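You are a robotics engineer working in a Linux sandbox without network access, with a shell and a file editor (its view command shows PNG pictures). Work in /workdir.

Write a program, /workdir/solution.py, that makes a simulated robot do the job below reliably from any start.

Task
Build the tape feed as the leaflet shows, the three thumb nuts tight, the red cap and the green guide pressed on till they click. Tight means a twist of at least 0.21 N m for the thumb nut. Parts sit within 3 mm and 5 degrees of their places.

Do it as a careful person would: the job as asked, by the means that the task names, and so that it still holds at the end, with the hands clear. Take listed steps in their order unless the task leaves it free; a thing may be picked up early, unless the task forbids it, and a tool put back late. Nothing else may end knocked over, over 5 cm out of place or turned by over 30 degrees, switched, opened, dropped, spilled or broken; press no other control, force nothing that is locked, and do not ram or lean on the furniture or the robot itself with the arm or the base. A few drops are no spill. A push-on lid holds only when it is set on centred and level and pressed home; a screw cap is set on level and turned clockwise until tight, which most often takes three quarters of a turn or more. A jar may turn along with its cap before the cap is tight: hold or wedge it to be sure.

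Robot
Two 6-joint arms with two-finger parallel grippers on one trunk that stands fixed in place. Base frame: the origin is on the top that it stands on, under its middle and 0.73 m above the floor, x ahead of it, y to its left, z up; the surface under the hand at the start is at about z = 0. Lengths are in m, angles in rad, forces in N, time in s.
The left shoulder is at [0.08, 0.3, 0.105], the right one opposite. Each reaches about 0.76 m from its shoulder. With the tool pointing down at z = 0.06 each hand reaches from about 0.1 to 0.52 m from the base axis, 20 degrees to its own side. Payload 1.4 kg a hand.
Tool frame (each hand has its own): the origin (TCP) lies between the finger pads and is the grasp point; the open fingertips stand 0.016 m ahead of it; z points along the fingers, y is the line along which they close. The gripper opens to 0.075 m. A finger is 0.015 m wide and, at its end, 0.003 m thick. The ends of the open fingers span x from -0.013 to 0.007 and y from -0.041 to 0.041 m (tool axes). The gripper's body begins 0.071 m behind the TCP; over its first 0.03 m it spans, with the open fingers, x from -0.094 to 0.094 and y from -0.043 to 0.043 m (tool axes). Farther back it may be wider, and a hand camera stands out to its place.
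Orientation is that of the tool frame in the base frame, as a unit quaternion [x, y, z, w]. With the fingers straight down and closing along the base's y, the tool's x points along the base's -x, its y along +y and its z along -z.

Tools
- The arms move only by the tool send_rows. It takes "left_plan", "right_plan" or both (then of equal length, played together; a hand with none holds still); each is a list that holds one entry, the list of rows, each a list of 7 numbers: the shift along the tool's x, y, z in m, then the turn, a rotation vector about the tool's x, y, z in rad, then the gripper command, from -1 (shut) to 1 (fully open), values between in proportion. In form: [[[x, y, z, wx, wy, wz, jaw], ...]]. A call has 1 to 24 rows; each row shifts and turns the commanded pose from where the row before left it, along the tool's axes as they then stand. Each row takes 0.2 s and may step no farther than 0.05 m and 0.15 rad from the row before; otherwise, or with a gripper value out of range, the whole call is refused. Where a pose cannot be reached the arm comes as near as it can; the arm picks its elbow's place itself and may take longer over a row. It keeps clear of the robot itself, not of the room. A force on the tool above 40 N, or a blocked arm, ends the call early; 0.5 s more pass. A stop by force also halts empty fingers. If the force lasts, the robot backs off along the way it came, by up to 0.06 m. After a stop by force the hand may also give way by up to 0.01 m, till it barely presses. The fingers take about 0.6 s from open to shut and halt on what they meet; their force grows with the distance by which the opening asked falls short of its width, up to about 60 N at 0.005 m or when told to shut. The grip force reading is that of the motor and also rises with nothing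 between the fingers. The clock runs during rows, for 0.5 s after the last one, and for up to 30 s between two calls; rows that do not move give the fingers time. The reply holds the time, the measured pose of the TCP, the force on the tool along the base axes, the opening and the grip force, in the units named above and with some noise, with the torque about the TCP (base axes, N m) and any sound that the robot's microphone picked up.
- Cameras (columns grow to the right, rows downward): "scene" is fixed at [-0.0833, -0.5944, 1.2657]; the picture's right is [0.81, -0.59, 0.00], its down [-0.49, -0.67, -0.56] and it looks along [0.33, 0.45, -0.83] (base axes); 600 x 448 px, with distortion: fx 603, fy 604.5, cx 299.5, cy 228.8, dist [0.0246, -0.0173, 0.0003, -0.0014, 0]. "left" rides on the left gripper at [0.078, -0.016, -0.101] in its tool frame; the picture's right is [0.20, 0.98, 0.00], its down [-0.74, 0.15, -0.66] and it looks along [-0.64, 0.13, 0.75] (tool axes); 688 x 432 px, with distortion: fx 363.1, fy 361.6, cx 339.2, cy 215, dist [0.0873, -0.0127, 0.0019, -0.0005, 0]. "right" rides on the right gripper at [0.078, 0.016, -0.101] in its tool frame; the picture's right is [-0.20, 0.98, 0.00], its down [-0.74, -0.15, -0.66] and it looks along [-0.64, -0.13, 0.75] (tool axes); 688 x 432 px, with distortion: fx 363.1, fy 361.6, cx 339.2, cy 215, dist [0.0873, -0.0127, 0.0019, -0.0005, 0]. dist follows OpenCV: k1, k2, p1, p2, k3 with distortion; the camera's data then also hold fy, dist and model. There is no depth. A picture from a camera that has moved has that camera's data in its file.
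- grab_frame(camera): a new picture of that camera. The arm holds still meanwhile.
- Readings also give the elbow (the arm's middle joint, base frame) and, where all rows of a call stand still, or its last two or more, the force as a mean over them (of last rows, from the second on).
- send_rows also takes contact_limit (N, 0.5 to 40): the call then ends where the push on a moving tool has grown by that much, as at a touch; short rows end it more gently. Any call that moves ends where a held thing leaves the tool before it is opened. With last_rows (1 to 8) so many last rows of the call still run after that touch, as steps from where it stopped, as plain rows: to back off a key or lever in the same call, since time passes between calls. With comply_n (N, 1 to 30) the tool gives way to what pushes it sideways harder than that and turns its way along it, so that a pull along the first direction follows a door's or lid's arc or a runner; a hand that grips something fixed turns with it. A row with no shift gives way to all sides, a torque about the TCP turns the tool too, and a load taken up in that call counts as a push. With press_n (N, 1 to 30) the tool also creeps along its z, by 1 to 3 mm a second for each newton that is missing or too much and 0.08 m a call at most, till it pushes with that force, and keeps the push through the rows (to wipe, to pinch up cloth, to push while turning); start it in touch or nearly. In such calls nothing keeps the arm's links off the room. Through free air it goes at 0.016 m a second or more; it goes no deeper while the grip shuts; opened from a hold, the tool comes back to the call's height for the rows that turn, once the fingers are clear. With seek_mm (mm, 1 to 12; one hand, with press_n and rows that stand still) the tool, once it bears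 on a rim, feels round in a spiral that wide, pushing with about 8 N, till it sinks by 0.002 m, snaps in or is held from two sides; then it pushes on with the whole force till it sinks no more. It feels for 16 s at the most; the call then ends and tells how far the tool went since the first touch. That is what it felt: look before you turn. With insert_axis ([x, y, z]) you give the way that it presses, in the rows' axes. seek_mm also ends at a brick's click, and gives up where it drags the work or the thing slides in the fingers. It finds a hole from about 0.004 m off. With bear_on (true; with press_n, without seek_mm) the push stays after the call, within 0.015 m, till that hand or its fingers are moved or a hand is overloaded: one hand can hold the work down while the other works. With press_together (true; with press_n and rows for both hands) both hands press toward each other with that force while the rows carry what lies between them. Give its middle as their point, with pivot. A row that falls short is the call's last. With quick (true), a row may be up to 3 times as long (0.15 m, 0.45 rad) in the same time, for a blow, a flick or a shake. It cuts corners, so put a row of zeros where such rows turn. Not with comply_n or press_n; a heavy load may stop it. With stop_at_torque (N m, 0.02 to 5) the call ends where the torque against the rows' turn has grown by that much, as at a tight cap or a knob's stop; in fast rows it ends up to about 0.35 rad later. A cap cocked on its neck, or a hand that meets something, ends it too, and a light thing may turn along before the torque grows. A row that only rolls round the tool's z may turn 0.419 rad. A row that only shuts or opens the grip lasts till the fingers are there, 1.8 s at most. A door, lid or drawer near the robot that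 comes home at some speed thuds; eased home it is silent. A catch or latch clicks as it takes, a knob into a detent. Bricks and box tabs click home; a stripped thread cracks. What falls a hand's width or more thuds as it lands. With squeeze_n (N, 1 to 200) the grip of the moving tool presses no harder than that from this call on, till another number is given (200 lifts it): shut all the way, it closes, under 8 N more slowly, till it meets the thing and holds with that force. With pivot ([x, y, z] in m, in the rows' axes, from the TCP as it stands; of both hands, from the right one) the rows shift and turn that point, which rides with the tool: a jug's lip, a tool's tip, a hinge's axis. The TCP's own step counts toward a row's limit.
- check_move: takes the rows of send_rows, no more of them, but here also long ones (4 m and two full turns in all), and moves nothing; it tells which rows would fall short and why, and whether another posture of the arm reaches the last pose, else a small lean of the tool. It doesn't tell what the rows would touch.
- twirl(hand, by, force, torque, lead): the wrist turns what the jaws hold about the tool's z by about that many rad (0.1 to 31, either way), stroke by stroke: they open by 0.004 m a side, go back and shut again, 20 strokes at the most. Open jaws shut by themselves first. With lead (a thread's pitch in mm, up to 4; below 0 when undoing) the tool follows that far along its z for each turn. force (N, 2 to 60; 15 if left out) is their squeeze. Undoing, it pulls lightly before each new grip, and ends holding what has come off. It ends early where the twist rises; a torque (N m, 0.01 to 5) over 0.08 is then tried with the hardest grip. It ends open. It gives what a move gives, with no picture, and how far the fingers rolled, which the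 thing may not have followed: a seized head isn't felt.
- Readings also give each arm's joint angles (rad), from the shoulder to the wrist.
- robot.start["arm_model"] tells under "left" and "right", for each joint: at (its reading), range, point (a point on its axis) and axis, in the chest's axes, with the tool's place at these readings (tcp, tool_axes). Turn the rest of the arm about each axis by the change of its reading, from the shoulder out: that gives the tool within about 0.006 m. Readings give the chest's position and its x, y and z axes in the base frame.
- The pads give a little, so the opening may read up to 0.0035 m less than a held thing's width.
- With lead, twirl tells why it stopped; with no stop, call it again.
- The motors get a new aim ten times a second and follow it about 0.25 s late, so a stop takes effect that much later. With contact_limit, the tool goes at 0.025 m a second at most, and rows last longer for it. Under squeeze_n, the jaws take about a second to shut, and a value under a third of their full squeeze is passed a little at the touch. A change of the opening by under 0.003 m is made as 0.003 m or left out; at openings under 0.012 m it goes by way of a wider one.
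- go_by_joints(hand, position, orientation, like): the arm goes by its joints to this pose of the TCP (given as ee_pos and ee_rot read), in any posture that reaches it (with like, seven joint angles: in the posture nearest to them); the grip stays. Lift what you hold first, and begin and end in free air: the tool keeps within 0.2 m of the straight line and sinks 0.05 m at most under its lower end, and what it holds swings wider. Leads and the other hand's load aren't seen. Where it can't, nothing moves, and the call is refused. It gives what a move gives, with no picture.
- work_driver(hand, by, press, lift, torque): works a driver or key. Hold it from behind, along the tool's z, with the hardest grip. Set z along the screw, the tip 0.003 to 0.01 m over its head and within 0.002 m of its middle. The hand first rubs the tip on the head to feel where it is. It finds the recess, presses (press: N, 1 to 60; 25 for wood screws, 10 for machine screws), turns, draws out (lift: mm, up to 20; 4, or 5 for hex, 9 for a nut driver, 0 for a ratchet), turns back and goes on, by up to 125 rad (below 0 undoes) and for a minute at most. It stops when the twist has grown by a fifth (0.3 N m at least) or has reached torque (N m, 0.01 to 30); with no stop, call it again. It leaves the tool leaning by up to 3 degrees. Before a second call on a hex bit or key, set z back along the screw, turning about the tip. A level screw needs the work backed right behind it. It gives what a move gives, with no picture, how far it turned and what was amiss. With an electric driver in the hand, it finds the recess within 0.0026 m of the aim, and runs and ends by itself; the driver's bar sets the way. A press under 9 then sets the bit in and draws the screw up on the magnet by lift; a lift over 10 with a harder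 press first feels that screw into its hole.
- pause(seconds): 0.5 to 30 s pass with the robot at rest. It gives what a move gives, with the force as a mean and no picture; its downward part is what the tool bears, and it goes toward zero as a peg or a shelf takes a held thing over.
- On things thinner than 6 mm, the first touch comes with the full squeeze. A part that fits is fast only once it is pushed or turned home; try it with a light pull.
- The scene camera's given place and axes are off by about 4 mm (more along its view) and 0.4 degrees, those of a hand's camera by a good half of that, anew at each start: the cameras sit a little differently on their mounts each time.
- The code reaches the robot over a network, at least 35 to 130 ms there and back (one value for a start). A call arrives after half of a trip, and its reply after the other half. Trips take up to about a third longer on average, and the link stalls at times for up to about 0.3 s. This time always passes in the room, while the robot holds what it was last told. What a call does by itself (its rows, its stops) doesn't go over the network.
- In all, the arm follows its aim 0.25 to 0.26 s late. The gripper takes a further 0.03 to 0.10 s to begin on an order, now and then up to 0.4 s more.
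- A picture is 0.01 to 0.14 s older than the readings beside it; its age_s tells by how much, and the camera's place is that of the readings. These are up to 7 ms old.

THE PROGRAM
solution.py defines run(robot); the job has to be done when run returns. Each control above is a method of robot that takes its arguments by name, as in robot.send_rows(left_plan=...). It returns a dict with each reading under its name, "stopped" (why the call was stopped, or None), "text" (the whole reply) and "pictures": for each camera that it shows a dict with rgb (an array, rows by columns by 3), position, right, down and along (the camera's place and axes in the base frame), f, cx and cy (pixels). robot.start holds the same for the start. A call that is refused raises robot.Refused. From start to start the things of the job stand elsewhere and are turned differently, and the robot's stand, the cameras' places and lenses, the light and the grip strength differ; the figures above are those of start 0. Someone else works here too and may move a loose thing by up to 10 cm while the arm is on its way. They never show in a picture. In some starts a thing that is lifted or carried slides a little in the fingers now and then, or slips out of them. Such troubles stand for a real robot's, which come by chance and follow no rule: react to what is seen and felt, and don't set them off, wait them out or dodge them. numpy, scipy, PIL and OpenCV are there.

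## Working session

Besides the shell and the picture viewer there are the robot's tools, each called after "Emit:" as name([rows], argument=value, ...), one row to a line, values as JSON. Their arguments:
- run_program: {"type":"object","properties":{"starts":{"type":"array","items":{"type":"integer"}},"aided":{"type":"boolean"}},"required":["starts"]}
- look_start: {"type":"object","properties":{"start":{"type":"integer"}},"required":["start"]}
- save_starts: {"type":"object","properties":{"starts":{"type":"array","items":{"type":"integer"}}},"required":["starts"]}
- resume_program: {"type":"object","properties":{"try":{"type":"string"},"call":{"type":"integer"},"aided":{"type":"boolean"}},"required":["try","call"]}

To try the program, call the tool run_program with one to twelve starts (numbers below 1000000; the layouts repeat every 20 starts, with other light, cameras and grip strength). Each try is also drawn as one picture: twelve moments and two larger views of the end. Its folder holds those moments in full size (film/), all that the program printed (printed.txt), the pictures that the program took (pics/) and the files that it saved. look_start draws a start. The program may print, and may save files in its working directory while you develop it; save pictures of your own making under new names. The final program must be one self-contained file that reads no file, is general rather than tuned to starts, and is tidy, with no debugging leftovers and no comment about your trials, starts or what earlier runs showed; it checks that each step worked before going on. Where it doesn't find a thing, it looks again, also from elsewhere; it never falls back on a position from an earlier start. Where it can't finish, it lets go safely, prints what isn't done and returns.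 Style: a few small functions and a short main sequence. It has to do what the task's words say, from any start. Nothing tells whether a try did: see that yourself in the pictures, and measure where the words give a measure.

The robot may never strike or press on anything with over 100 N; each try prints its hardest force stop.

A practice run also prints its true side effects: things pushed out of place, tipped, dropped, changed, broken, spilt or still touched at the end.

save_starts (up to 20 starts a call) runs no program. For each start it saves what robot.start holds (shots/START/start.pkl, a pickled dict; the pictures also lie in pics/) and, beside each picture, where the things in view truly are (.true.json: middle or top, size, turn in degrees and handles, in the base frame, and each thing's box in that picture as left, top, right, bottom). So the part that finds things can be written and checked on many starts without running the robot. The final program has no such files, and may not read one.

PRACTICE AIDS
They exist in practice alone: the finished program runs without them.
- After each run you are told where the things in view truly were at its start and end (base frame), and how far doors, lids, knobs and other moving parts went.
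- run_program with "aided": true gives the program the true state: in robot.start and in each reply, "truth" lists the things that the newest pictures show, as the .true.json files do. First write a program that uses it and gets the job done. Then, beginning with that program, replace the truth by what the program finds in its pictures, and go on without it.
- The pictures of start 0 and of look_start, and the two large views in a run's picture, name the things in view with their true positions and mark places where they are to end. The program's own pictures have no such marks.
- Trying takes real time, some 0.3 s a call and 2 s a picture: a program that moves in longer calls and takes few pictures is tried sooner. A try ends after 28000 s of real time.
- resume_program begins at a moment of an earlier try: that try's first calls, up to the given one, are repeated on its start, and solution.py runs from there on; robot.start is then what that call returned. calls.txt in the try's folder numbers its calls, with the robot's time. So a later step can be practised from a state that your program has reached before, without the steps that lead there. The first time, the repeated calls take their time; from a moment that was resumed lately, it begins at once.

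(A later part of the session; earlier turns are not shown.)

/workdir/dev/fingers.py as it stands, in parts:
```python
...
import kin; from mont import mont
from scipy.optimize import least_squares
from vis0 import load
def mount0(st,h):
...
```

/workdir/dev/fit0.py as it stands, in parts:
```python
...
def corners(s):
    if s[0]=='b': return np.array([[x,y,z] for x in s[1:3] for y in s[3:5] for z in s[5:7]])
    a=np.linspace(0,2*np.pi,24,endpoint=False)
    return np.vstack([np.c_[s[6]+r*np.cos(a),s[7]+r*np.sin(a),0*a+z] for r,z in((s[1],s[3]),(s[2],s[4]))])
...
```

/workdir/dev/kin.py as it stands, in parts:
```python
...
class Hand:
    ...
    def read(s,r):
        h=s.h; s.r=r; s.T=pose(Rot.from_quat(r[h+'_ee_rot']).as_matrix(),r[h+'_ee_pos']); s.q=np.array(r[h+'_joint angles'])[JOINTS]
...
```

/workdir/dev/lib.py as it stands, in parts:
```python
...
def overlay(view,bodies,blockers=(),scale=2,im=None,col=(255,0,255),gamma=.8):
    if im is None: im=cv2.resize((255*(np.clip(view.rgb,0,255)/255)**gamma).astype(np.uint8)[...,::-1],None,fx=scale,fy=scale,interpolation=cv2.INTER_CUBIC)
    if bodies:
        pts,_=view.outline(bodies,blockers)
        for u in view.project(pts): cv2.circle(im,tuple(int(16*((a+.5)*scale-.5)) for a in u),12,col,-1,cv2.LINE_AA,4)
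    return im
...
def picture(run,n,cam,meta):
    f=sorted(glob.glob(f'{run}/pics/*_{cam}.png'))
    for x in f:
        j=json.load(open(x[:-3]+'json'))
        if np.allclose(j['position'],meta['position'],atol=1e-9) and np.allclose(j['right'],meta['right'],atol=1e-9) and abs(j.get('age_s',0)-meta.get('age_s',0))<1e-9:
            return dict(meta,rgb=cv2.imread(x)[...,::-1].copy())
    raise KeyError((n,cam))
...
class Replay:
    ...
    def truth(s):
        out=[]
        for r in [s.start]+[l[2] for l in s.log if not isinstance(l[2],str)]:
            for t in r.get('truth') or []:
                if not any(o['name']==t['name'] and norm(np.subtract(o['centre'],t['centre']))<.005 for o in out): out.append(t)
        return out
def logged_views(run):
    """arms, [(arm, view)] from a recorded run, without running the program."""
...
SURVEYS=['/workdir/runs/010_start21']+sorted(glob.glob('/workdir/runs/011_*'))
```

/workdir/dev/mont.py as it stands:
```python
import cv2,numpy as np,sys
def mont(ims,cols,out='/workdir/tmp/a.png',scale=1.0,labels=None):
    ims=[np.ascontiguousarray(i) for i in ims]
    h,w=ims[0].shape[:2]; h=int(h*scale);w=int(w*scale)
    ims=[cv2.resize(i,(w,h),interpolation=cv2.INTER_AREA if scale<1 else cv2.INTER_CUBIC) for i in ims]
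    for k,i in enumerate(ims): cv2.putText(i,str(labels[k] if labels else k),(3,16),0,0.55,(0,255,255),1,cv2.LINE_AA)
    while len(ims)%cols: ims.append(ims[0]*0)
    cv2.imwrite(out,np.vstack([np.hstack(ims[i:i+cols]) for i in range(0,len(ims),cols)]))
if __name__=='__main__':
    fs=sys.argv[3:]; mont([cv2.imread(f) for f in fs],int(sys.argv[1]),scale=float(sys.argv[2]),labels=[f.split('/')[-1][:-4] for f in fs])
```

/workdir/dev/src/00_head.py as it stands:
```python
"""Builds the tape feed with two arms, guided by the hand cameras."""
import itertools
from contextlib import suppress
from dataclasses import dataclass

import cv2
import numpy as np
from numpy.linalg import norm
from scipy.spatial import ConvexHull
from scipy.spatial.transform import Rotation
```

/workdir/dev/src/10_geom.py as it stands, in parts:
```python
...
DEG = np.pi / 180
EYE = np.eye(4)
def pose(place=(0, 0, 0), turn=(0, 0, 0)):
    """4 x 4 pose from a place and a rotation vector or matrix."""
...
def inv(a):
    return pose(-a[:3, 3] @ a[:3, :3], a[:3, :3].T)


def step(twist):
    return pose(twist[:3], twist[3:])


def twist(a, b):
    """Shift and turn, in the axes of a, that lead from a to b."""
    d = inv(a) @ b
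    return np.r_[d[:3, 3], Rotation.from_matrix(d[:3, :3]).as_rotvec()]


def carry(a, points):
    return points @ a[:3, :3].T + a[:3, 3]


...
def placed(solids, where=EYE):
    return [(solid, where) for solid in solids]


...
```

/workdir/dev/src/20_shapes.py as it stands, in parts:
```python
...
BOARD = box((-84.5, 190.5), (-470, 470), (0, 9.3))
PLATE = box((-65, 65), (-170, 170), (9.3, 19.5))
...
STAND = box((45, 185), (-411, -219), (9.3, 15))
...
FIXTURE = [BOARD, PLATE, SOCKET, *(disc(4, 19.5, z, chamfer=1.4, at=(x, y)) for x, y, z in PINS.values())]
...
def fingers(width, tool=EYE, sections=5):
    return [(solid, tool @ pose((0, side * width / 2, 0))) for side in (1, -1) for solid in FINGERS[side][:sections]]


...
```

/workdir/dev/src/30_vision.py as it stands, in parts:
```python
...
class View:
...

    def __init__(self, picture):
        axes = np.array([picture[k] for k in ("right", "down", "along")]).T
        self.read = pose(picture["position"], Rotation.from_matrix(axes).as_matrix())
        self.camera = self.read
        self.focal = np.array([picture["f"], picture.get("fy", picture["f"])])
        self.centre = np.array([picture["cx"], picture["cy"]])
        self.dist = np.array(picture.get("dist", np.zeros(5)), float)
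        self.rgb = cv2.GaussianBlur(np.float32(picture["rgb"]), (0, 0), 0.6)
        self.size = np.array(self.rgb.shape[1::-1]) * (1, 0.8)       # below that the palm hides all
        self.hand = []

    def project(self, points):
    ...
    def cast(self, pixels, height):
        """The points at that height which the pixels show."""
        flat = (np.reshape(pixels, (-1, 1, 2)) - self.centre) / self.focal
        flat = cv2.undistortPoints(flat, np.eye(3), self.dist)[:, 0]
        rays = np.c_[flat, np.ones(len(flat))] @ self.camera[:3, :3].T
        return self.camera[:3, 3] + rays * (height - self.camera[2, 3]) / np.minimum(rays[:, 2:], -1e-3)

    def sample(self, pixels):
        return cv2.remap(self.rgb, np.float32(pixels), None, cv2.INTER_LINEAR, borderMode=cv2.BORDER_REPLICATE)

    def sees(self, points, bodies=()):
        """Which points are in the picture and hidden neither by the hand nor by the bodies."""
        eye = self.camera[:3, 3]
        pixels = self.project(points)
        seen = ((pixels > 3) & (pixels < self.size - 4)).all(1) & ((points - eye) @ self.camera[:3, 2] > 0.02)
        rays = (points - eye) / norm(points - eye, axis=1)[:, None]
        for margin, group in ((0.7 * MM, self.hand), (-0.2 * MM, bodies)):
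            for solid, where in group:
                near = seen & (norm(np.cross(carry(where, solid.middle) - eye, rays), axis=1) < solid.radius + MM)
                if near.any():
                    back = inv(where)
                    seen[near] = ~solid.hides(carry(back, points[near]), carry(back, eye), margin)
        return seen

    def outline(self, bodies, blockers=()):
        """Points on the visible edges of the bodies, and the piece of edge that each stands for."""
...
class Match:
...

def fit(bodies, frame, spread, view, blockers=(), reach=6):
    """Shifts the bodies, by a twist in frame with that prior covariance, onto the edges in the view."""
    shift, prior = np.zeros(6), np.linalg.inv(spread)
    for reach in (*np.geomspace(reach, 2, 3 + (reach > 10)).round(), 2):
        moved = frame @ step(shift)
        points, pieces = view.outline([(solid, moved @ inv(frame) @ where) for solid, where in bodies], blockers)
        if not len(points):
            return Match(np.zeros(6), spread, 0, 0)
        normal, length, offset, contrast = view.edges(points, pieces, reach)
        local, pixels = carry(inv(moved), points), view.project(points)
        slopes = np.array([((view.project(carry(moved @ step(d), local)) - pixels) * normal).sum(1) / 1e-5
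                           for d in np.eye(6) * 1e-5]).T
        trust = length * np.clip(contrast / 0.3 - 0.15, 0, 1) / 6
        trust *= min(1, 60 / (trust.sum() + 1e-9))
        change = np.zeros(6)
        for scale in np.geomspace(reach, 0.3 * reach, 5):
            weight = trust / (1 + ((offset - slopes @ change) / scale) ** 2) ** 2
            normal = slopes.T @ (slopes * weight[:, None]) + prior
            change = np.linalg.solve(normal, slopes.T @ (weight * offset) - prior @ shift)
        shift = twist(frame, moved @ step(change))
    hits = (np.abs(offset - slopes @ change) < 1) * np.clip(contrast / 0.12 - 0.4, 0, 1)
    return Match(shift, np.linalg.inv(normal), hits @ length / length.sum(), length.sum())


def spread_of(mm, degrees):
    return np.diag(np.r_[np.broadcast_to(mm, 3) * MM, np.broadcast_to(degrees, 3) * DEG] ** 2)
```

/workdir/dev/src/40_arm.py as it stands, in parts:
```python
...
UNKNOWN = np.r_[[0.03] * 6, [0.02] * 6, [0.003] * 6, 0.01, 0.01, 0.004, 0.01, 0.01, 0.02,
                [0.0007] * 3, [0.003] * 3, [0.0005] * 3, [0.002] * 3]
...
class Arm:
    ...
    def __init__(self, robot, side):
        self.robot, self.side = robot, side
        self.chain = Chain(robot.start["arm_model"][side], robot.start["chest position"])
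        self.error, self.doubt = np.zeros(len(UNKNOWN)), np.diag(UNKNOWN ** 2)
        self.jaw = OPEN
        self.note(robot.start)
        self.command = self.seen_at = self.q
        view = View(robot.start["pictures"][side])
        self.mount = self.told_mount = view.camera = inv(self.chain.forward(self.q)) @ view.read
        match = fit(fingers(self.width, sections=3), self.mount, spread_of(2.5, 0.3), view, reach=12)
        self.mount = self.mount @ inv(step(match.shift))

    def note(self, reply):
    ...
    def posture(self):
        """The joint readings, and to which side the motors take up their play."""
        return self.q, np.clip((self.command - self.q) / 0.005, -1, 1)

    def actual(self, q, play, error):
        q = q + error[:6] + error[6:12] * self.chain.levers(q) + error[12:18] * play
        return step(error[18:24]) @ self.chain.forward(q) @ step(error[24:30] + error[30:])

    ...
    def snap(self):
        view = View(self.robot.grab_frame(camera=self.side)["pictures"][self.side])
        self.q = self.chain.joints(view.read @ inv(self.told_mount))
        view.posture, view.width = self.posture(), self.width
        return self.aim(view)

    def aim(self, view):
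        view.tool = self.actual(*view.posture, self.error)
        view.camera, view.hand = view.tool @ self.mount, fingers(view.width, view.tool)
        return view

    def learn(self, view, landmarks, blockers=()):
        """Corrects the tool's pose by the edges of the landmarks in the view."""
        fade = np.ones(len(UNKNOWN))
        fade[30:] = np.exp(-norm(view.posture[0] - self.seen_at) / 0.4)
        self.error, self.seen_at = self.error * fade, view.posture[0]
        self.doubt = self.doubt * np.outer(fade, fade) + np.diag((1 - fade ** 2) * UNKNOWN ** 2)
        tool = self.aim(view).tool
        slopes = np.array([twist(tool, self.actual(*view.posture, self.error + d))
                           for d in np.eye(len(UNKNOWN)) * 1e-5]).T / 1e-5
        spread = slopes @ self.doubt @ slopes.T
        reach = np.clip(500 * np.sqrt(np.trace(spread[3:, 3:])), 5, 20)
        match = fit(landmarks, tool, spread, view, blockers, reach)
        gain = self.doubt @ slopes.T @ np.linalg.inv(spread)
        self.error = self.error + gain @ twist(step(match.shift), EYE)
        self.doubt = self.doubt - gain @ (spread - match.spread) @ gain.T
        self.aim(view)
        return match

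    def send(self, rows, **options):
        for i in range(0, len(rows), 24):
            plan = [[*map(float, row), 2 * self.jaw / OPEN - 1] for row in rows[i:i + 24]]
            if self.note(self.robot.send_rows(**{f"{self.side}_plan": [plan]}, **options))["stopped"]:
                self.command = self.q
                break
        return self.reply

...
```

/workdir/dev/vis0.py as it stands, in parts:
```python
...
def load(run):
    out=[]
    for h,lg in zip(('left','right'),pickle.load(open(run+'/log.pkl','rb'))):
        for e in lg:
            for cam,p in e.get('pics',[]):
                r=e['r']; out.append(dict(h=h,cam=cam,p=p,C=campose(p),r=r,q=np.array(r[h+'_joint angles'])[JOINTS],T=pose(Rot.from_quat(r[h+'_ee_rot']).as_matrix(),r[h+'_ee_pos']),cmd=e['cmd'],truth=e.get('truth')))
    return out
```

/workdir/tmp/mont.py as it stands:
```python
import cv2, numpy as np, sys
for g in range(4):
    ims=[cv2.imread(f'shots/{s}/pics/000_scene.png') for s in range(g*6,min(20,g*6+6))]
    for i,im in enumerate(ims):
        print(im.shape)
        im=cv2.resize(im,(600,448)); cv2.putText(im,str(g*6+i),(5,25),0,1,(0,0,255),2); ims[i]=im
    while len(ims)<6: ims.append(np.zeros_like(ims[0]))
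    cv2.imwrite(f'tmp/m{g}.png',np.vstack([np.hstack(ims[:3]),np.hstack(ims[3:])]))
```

```bash
cd /workdir; python3 - <<'E'
p='/workdir/dev/src/00_head.py'; s=open(p).read()
s=s.replace("from scipy.spatial import","from scipy.optimize import least_squares\nfrom scipy.spatial import")
open(p,'w').write(s)
p='/workdir/dev/src/30_vision.py'; s=open(p).read()
s=s.replace("def __init__(self, picture):","def __init__(self, picture, gain=1):")
s=s.replace('np.float32(picture["rgb"])','np.float32(picture["rgb"] * gain)')
s=s.replace("blockers=(), reach=6):","blockers=(), reach=6, shift=np.zeros(6)):").replace("shift, prior = np.zeros(6), np.linalg.inv(spread)","prior = np.linalg.inv(spread)")
s=s.replace('''    def sees(self''','''    def grid(self, stride):
        """Evenly spread pixels that the hand does not cover."""
        pixels = np.mgrid[4:self.size[0]:stride, 4:self.size[1]:stride].reshape(2, -1).T
        return pixels[self.sees(self.cast(pixels, 0))]

    def sees(self''')
open(p,'w').write(s)
p='/workdir/dev/src/40_arm.py'; s=open(p).read()
s=s.replace('''        self.mount = self.mount @ inv(step(match.shift))
''','''        self.mount = view.camera = self.mount @ inv(step(match.shift))
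        grey = np.array([carry(where, solid.middle) for solid, where in fingers(self.width, sections=3)[2::3]])
        grey = view.project(grey)[:, None] + np.mgrid[-15:16:3, -15:16:3].reshape(2, -1).T
        self.gain = 60 / np.median(view.sample(grey), axis=(0, 1))
''')
s=s.replace('["pictures"][self.side])\n        self.q','["pictures"][self.side], self.gain)\n        self.q')
s=s.replace("view.posture, view.width = self.posture(), self.width","view.arm, view.posture, view.width = self, self.posture(), self.width")
s=s.replace("def learn(self, view, landmarks, blockers=()):","def learn(self, view, landmarks, blockers=(), guess=np.zeros(6)):").replace("blockers, reach)\n        gain","blockers, reach, -guess)\n        gain").replace("5, 20)","5, 12)")
open(p,'w').write(s)
E
cat > dev/src/50_find.py <<'E'

# ---------------------------------------------------------------- finding the things


def find_fixture(views):
    """The fixture's pose and a rough correction of each arm's tool, from where the views show wood."""
    arms = list(dict.fromkeys(view.arm for view in views))
    pixels = [view.grid(14) for view in views]
    colours = [view.sample(grid[None])[0] + 1 for view, grid in zip(views, pixels)]
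    wood = np.clip(np.log(np.vstack(colours)) @ (4, 0, -4) - 0.4, 0, 1)
    scale = np.r_[0.1, 0.2, 0.2, [0.015] * 3, [0.06] * 3, [0.015] * 3, [0.06] * 3]

    def misfit(x, blur):
        shifts = dict(zip(arms, x[3:].reshape(2, 6)))
        for view in views:
            view.camera = inv(pose((*x[:2], 0), (0, 0, x[2]))) @ view.tool @ step(shifts[view.arm]) @ view.arm.mount
        points = np.vstack([view.cast(grid, 0.013) for view, grid in zip(views, pixels)])
        board, plate = (np.tanh(np.maximum(s.corners.min(0) - points, points - s.corners.max(0))[:, :2].max(1) / blur)
                        for s in (BOARD, PLATE))
        return np.r_[(plate - board) / 2 - wood, x[2:] / scale[2:]]

    starts = [np.r_[x, y, yaw, np.zeros(12)] for x in (0.25, 0.31, 0.37) for y in np.arange(-0.25, 0.3, 0.05)
              for yaw in (-0.2, 0, 0.2)]
    x = min(starts, key=lambda x: norm(misfit(x, 0.03)))
    for blur in (0.025, 0.01, 0.004):
        x = least_squares(misfit, x, x_scale=scale, args=[blur], ftol=1e-3).x
    return pose((*x[:2], 0), (0, 0, x[2])), dict(zip(arms, x[3:].reshape(2, 6)))


def calibrate(views):
    """Finds the fixture and lets each arm learn its errors from the views."""
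    fixture, guesses = find_fixture(views)
    for view in views:
        view.arm.aim(view)
    for view in sorted(views, key=lambda v: -len(v.outline(placed([PLATE], fixture))[0])):
        view.match = view.arm.learn(view, placed(FIXTURE, fixture), guess=guesses.pop(view.arm, np.zeros(6)))
    return fixture
E
cat > dev/t4.py <<'E'
from lib import *
out={}
for run in SURVEYS:
    rb,arms,V=logged_views(run); T=rb.truth(); b=[t for t in T if t['name']=='roller bridge'][0]['centre']; F0=pose((b[0]-.085,b[1]+.315,0))
    V=[v for a,v in V]; t=time.time(); F=calibrate(V)
    print(run[-2:],twist(F0,F)[[0,1,5]]*1000,'%.1fs'%(time.time()-t),np.array([v.match.support for v in V]),[round(norm(a.error[:6])/DEG,1) for a in arms.values()],[round(norm(v.match.shift[3:])/DEG,1) for v in V])
    out[run]=(F,F0,V,T)
    for a in arms.values(): a.robot=None
pickle.dump(out,open('../tmp/surveys.pkl','wb'))
E
cd dev; python3 t4.py
```

```text
21 [1.01 2.24 1.23] 3.1s [0.   0.92 0.93 0.71 0.73 0.83 0.63 0.   0.   0.   0.25 0.46 0.5  0.66] [np.float64(3.2), np.float64(1.8)] [np.float64(0.0), np.float64(0.1), np.float64(0.1), np.float64(3.3), np.float64(0.1), np.float64(0.6), np.float64(0.2), np.float64(0.0), np.float64(0.0), np.float64(0.0), np.float64(0.2), np.float64(0.2), np.float64(0.1), np.float64(1.5)]
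20 [ -0.05  -5.8  -17.27] 2.2s [0.79 0.94 0.86 0.79 0.87 0.74 0.89 1.   0.97 1.   0.81 0.77] [np.float64(1.6), np.float64(1.5)] [np.float64(0.1), np.float64(0.3), np.float64(2.3), np.float64(0.0), np.float64(0.5), np.float64(0.2), np.float64(0.1), np.float64(0.3), np.float64(0.1), np.float64(0.1), np.float64(0.6), np.float64(2.3)]
23 [-17.28   5.84  24.06] 3.2s [0.49 0.62 0.65 0.38 0.29 0.55 0.   0.45 0.48 0.61 0.64 0.62] [np.float64(1.9), np.float64(1.7)] [np.float64(1.1), np.float64(0.1), np.float64(2.4), np.float64(0.7), np.float64(0.5), np.float64(0.3), np.float64(0.0), np.float64(0.4), np.float64(0.1), np.float64(0.3), np.float64(0.8), np.float64(2.0)]
24 [ 6.62  7.59 23.5 ] 3.0s [0.87 0.91 0.83 0.57 0.82 0.66 0.   0.08 0.08 0.57 0.46 0.66] [np.float64(3.8), np.float64(2.4)] [np.float64(0.2), np.float64(0.2), np.float64(4.3), np.float64(0.2), np.float64(0.4), np.float64(0.3), np.float64(0.0), np.float64(0.5), np.float64(0.3), np.float64(0.9), np.float64(0.5), np.float64(2.2)]
25 [-21.86   3.8   13.6 ] 2.5s [0.8  0.81 0.74 0.67 0.82 0.82 0.56 0.56 0.96 0.89 0.8  0.78] [np.float64(4.8), np.float64(2.3)] [np.float64(0.1), np.float64(0.2), np.float64(0.3), np.float64(0.4), np.float64(5.0), np.float64(0.5), np.float64(0.2), np.float64(0.2), np.float64(0.5), np.float64(0.2), np.float64(0.4), np.float64(3.3)]
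27 [10.47  2.75 -4.77] 3.0s [0.21 0.49 0.84 0.6  0.68 0.53 0.   0.42 0.97 0.76 0.48 0.7 ] [np.float64(4.7), np.float64(3.4)] [np.float64(0.1), np.float64(0.3), np.float64(6.2), np.float64(0.1), np.float64(0.7), np.float64(0.2), np.float64(0.0), np.float64(0.1), np.float64(0.5), np.float64(0.3), np.float64(0.5), np.float64(3.5)]
29 [10.3   2.3  21.78] 2.9s [0.06 0.27 0.27 0.74 0.56 0.48 0.   0.06 0.11 0.54 0.43 0.79] [np.float64(4.6), np.float64(2.6)] [np.float64(0.1), np.float64(0.3), np.float64(0.5), np.float64(5.7), np.float64(0.5), np.float64(1.4), np.float64(0.0), np.float64(0.0), np.float64(0.1), np.float64(0.5), np.float64(0.4), np.float64(3.8)]
31 [-2.66  2.18 12.04] 3.2s [0.55 0.85 0.74 0.51 0.78 0.62 0.   0.   0.05 0.42 0.54 0.68] [np.float64(1.7), np.float64(2.1)] [np.float64(0.6), np.float64(0.1), np.float64(2.2), np.float64(0.2), np.float64(0.8), np.float64(0.1), np.float64(0.0), np.float64(0.0), np.float64(0.0), np.float64(0.2), np.float64(0.6), np.float64(1.9)]
34 [-10.61   1.61  17.28] 3.1s [0.84 0.61 0.66 0.41 0.33 0.49 0.   0.41 0.43 0.77 1.   0.64] [np.float64(2.6), np.float64(2.8)] [np.float64(0.2), np.float64(0.3), np.float64(2.9), np.float64(0.5), np.float64(0.5), np.float64(0.4), np.float64(0.0), np.float64(0.1), np.float64(0.1), np.float64(0.3), np.float64(0.1), np.float64(3.1)]
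35 [-13.99   4.23  15.22] 3.1s [0.21 0.72 0.82 0.46 0.68 0.56 0.7  0.95 0.98 0.9  0.79 0.73] [np.float64(2.4), np.float64(4.1)] [np.float64(0.0), np.float64(0.6), np.float64(3.9), np.float64(0.0), np.float64(0.6), np.float64(1.2), np.float64(0.2), np.float64(0.2), np.float64(0.1), np.float64(0.1), np.float64(0.6), np.float64(3.2)]
36 [ -2.11  -4.82 -17.45] 3.6s [0.18 0.26 0.54 0.65 0.65 0.7  0.35 0.78 0.7  0.46 0.5  0.75] [np.float64(1.3), np.float64(3.0)] [np.float64(0.1), np.float64(0.4), np.float64(0.2), np.float64(0.3), np.float64(0.3), np.float64(2.3), np.float64(0.4), np.float64(0.5), np.float64(0.1), np.float64(0.5), np.float64(0.3), np.float64(3.3)]
```

```bash
cd /workdir/dev; cat > t5.py <<'E'
from lib import *
S=pickle.load(open('../tmp/surveys.pkl','rb'))
F,F0,V,T=S['/workdir/runs/011_start29']
mont([overlay(v.arm.aim(v),placed(FIXTURE+[STAND],F))[:700] for v in [V[i] for i in (0,1,2,4,5,8,9,10,11)]],3,scale=.45)
E
python3 t5.py
```

```text
(no output)
```

View /workdir/tmp/a.png

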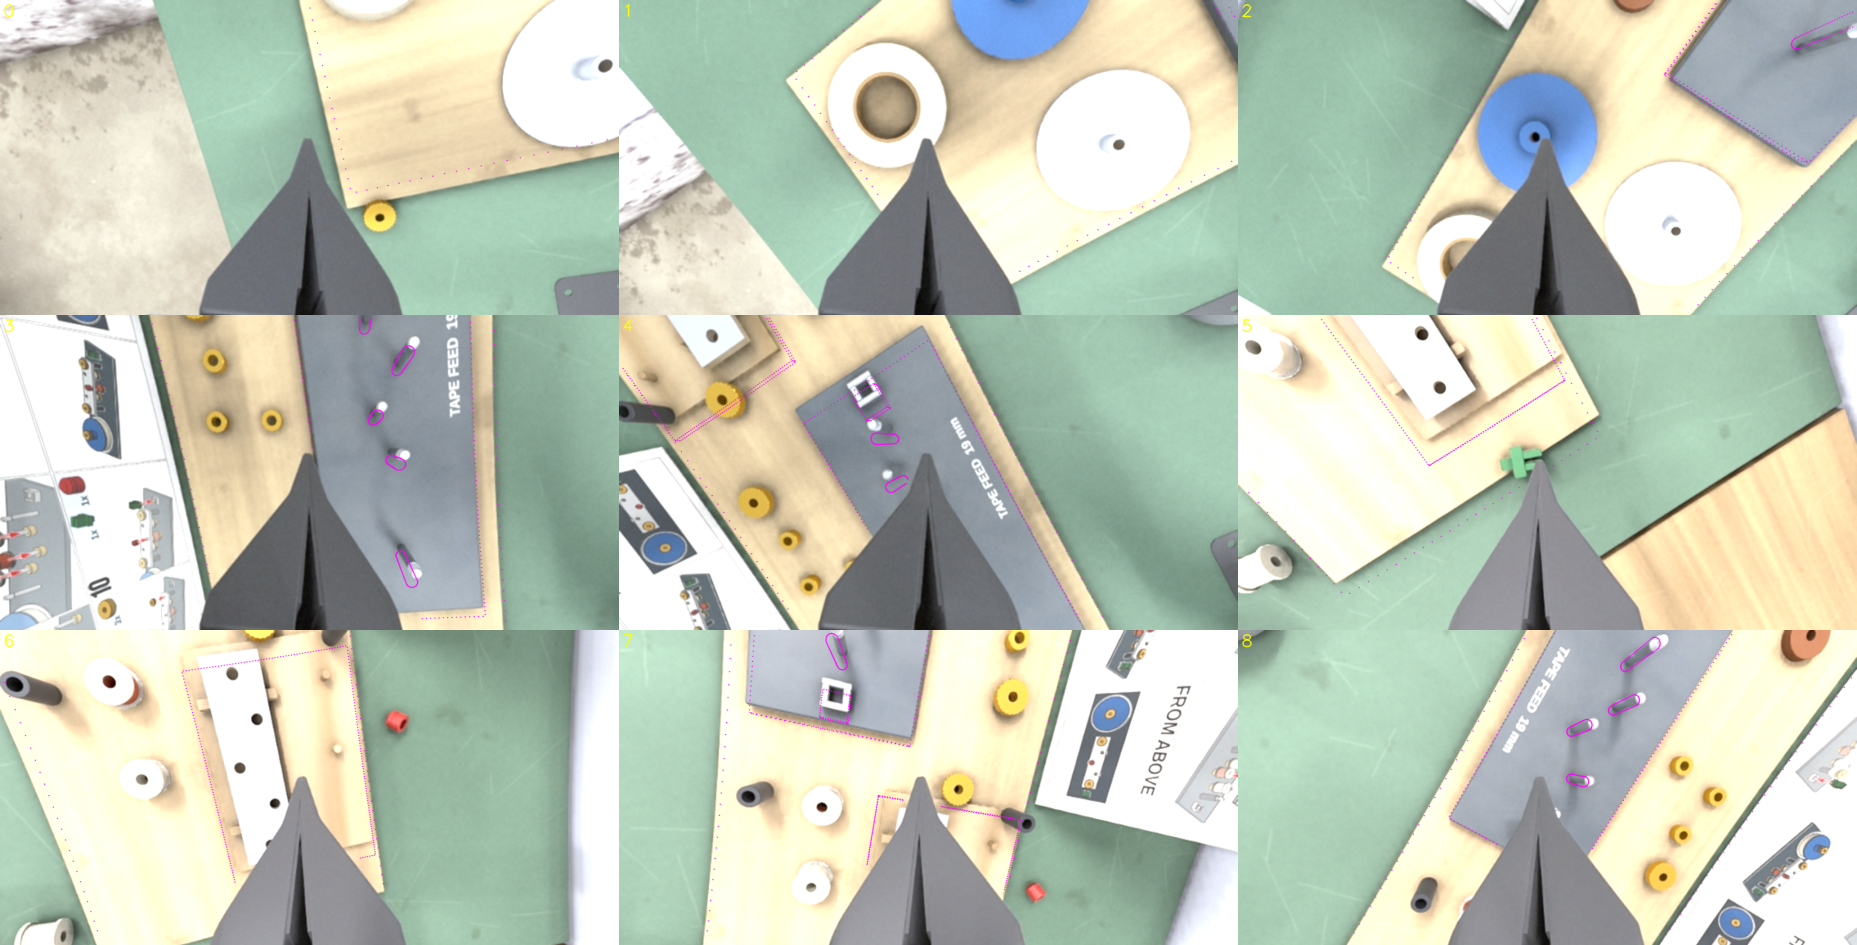

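```bash
cd /workdir; python3 - <<'E'
p='/workdir/dev/src/40_arm.py'; s=open(p).read()
a=s.index('    def learn('); b=s.index('    def send(')
s=s[:a]+'''    def learn(self, view, measure):
        """Corrects the tool's pose in the view; measure turns its covariance into a Match of the world."""
        fade = np.ones(len(UNKNOWN))
        fade[30:] = np.exp(-norm(view.posture[0] - self.seen_at) / 0.4)
        self.error, self.seen_at = self.error * fade, view.posture[0]
        self.doubt = self.doubt * np.outer(fade, fade) + np.diag((1 - fade ** 2) * UNKNOWN ** 2)
        tool = self.aim(view).tool
        slopes = np.array([twist(tool, self.actual(*view.posture, self.error + d))
                           for d in np.eye(len(UNKNOWN)) * 1e-5]).T / 1e-5
        spread = slopes @ self.doubt @ slopes.T
        match = measure(spread)
        gain = self.doubt @ slopes.T @ np.linalg.inv(spread)
        self.error = self.error + gain @ twist(step(match.shift), EYE)
        self.doubt = self.doubt - gain @ (spread - match.spread) @ gain.T
        self.aim(view)
        return match

    def align(self, view, landmarks, blockers=()):
        def measure(spread):
            reach = np.clip(1000 * np.sqrt(spread.diagonal() @ (16, 16, 16, 0.3, 0.3, 0.3)), 5, 20)
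            return fit(landmarks, view.tool, spread, view, blockers, reach)
        return self.learn(view, measure)

'''+s[b:]
s=s.replace("self.gain = 60 /","self.gain = 45 /")
open(p,'w').write(s)
p='/workdir/dev/src/30_vision.py'; s=open(p).read()
s=s.replace("reach=6, shift=np.zeros(6)):","reach=6):").replace("prior = np.linalg.inv(spread)","shift, prior = np.zeros(6), np.linalg.inv(spread)")
open(p,'w').write(s)
p='/workdir/dev/src/50_find.py'; s=open(p).read()
a=s.index('    for view in views:\n        view.arm.aim')
s=s[:a]+'''    for view in views:
        view.arm.aim(view)
    for view in sorted(views, key=lambda v: -len(v.outline(placed([PLATE], fixture))[0])):
        if view.arm in guesses:
            rough = Match(twist(step(guesses.pop(view.arm)), EYE), spread_of(2, 0.5), 1, 0)
            view.arm.learn(view, lambda spread: rough)
        view.match = view.arm.align(view, placed(FIXTURE, fixture))
    return fixture
'''
open(p,'w').write(s)
E
cd dev; sed -i 's/\[round(norm(a.error\[:6\])\/DEG,1) for a in arms.values()\],\[round(norm(v.match.shift\[3:\])\/DEG,1) for v in V\]/np.array([norm(v.match.shift[:3])*1000 for v in V]).round(1),[a.gain.mean().round(2).item() for a in arms.values()]/' t4.py; python3 t4.py; python3 t5.py
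```

```text
21 [1.02 2.24 1.25] 3.5s [0.   0.92 0.77 0.68 0.78 0.67 0.58 1.   0.58 0.6  0.95 0.86 0.47 0.75] [0.  1.9 1.7 1.6 1.9 7.  2.4 0.7 3.4 5.1 3.4 0.6 3.6 4. ] [1.159999966621399, 1.4700000286102295]
20 [ -0.04  -5.8  -17.28] 3.0s [0.79 0.94 0.87 0.54 0.71 0.61 1.   0.58 1.   1.   0.62 0.68] [0.7 2.9 2.  0.9 8.4 2.  0.6 5.5 5.2 0.5 5.2 4.2] [0.8899999856948853, 1.7699999809265137]
23 [-17.28   5.84  24.09] 2.7s [0.75 0.79 0.66 0.66 0.65 0.83 0.   0.5  0.44 0.97 0.83 0.63] [0.6 2.2 3.5 3.2 4.  2.8 0.  7.5 4.7 3.2 0.1 2.7] [1.309999942779541, 1.190000057220459]
24 [ 6.63  7.6  23.51] 2.6s [0.64 0.89 0.8  0.7  0.75 0.63 0.   0.9  0.92 0.97 0.77 0.61] [1.4 1.9 3.7 0.7 6.4 6.1 0.  3.  0.4 2.5 4.  1.9] [1.2799999713897705, 1.4700000286102295]
25 [-21.85   3.78  13.64] 2.4s [0.68 0.76 0.74 0.61 0.54 0.81 0.93 0.59 0.96 0.9  0.69 0.67] [1.8 4.8 1.8 4.  6.3 3.5 3.9 1.  1.3 0.4 2.3 6.2] [1.2699999809265137, 1.840000033378601]
27 [10.48  2.76 -4.75] 3.1s [0.7  0.7  0.73 0.56 0.7  0.59 0.   0.85 0.97 0.88 0.84 0.58] [0.4 1.  4.3 0.8 3.7 2.7 0.  4.7 1.8 1.1 1.9 3.4] [0.9399999976158142, 1.0199999809265137]
29 [10.31  2.3  21.78] 2.8s [0.82 0.82 0.75 0.49 0.65 0.69 1.   0.83 0.96 1.   0.86 0.81] [1.1 1.7 2.9 6.9 0.7 5.  0.6 0.6 2.3 0.7 3.1 2.8] [1.2599999904632568, 1.3899999856948853]
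31 [-2.65  2.18 12.05] 3.7s [0.69 0.84 0.86 0.53 0.74 0.65 0.   0.56 0.97 1.   0.65 0.76] [1.5 3.6 0.5 0.4 8.8 2.  0.  3.9 5.9 0.6 6.7 3.4] [1.4299999475479126, 1.4199999570846558]
34 [-10.61   1.62  17.32] 2.7s [0.9  0.75 0.65 0.72 0.67 0.95 0.   0.4  0.52 0.96 1.   0.7 ] [1.6 3.3 3.3 3.6 2.1 1.5 0.  6.6 6.3 3.5 0.5 2.2] [1.149999976158142, 1.340000033378601]
35 [-13.97   4.24  15.23] 2.4s [0.69 0.89 0.84 0.58 0.8  0.75 1.   0.57 0.98 0.81 0.61 0.64] [4.6 0.9 4.8 0.7 1.9 9.6 0.3 4.5 4.2 1.1 7.5 3.1] [1.309999942779541, 1.1699999570846558]
36 [ -2.1   -4.82 -17.43] 3.2s [0.94 0.71 0.64 0.69 0.71 0.56 0.88 0.97 0.91 0.73 0.71 0.76] [1.8 3.1 4.6 6.8 4.4 2.9 4.6 1.5 1.5 1.5 0.6 2.8] [1.1299999952316284, 1.059999942779541]
```

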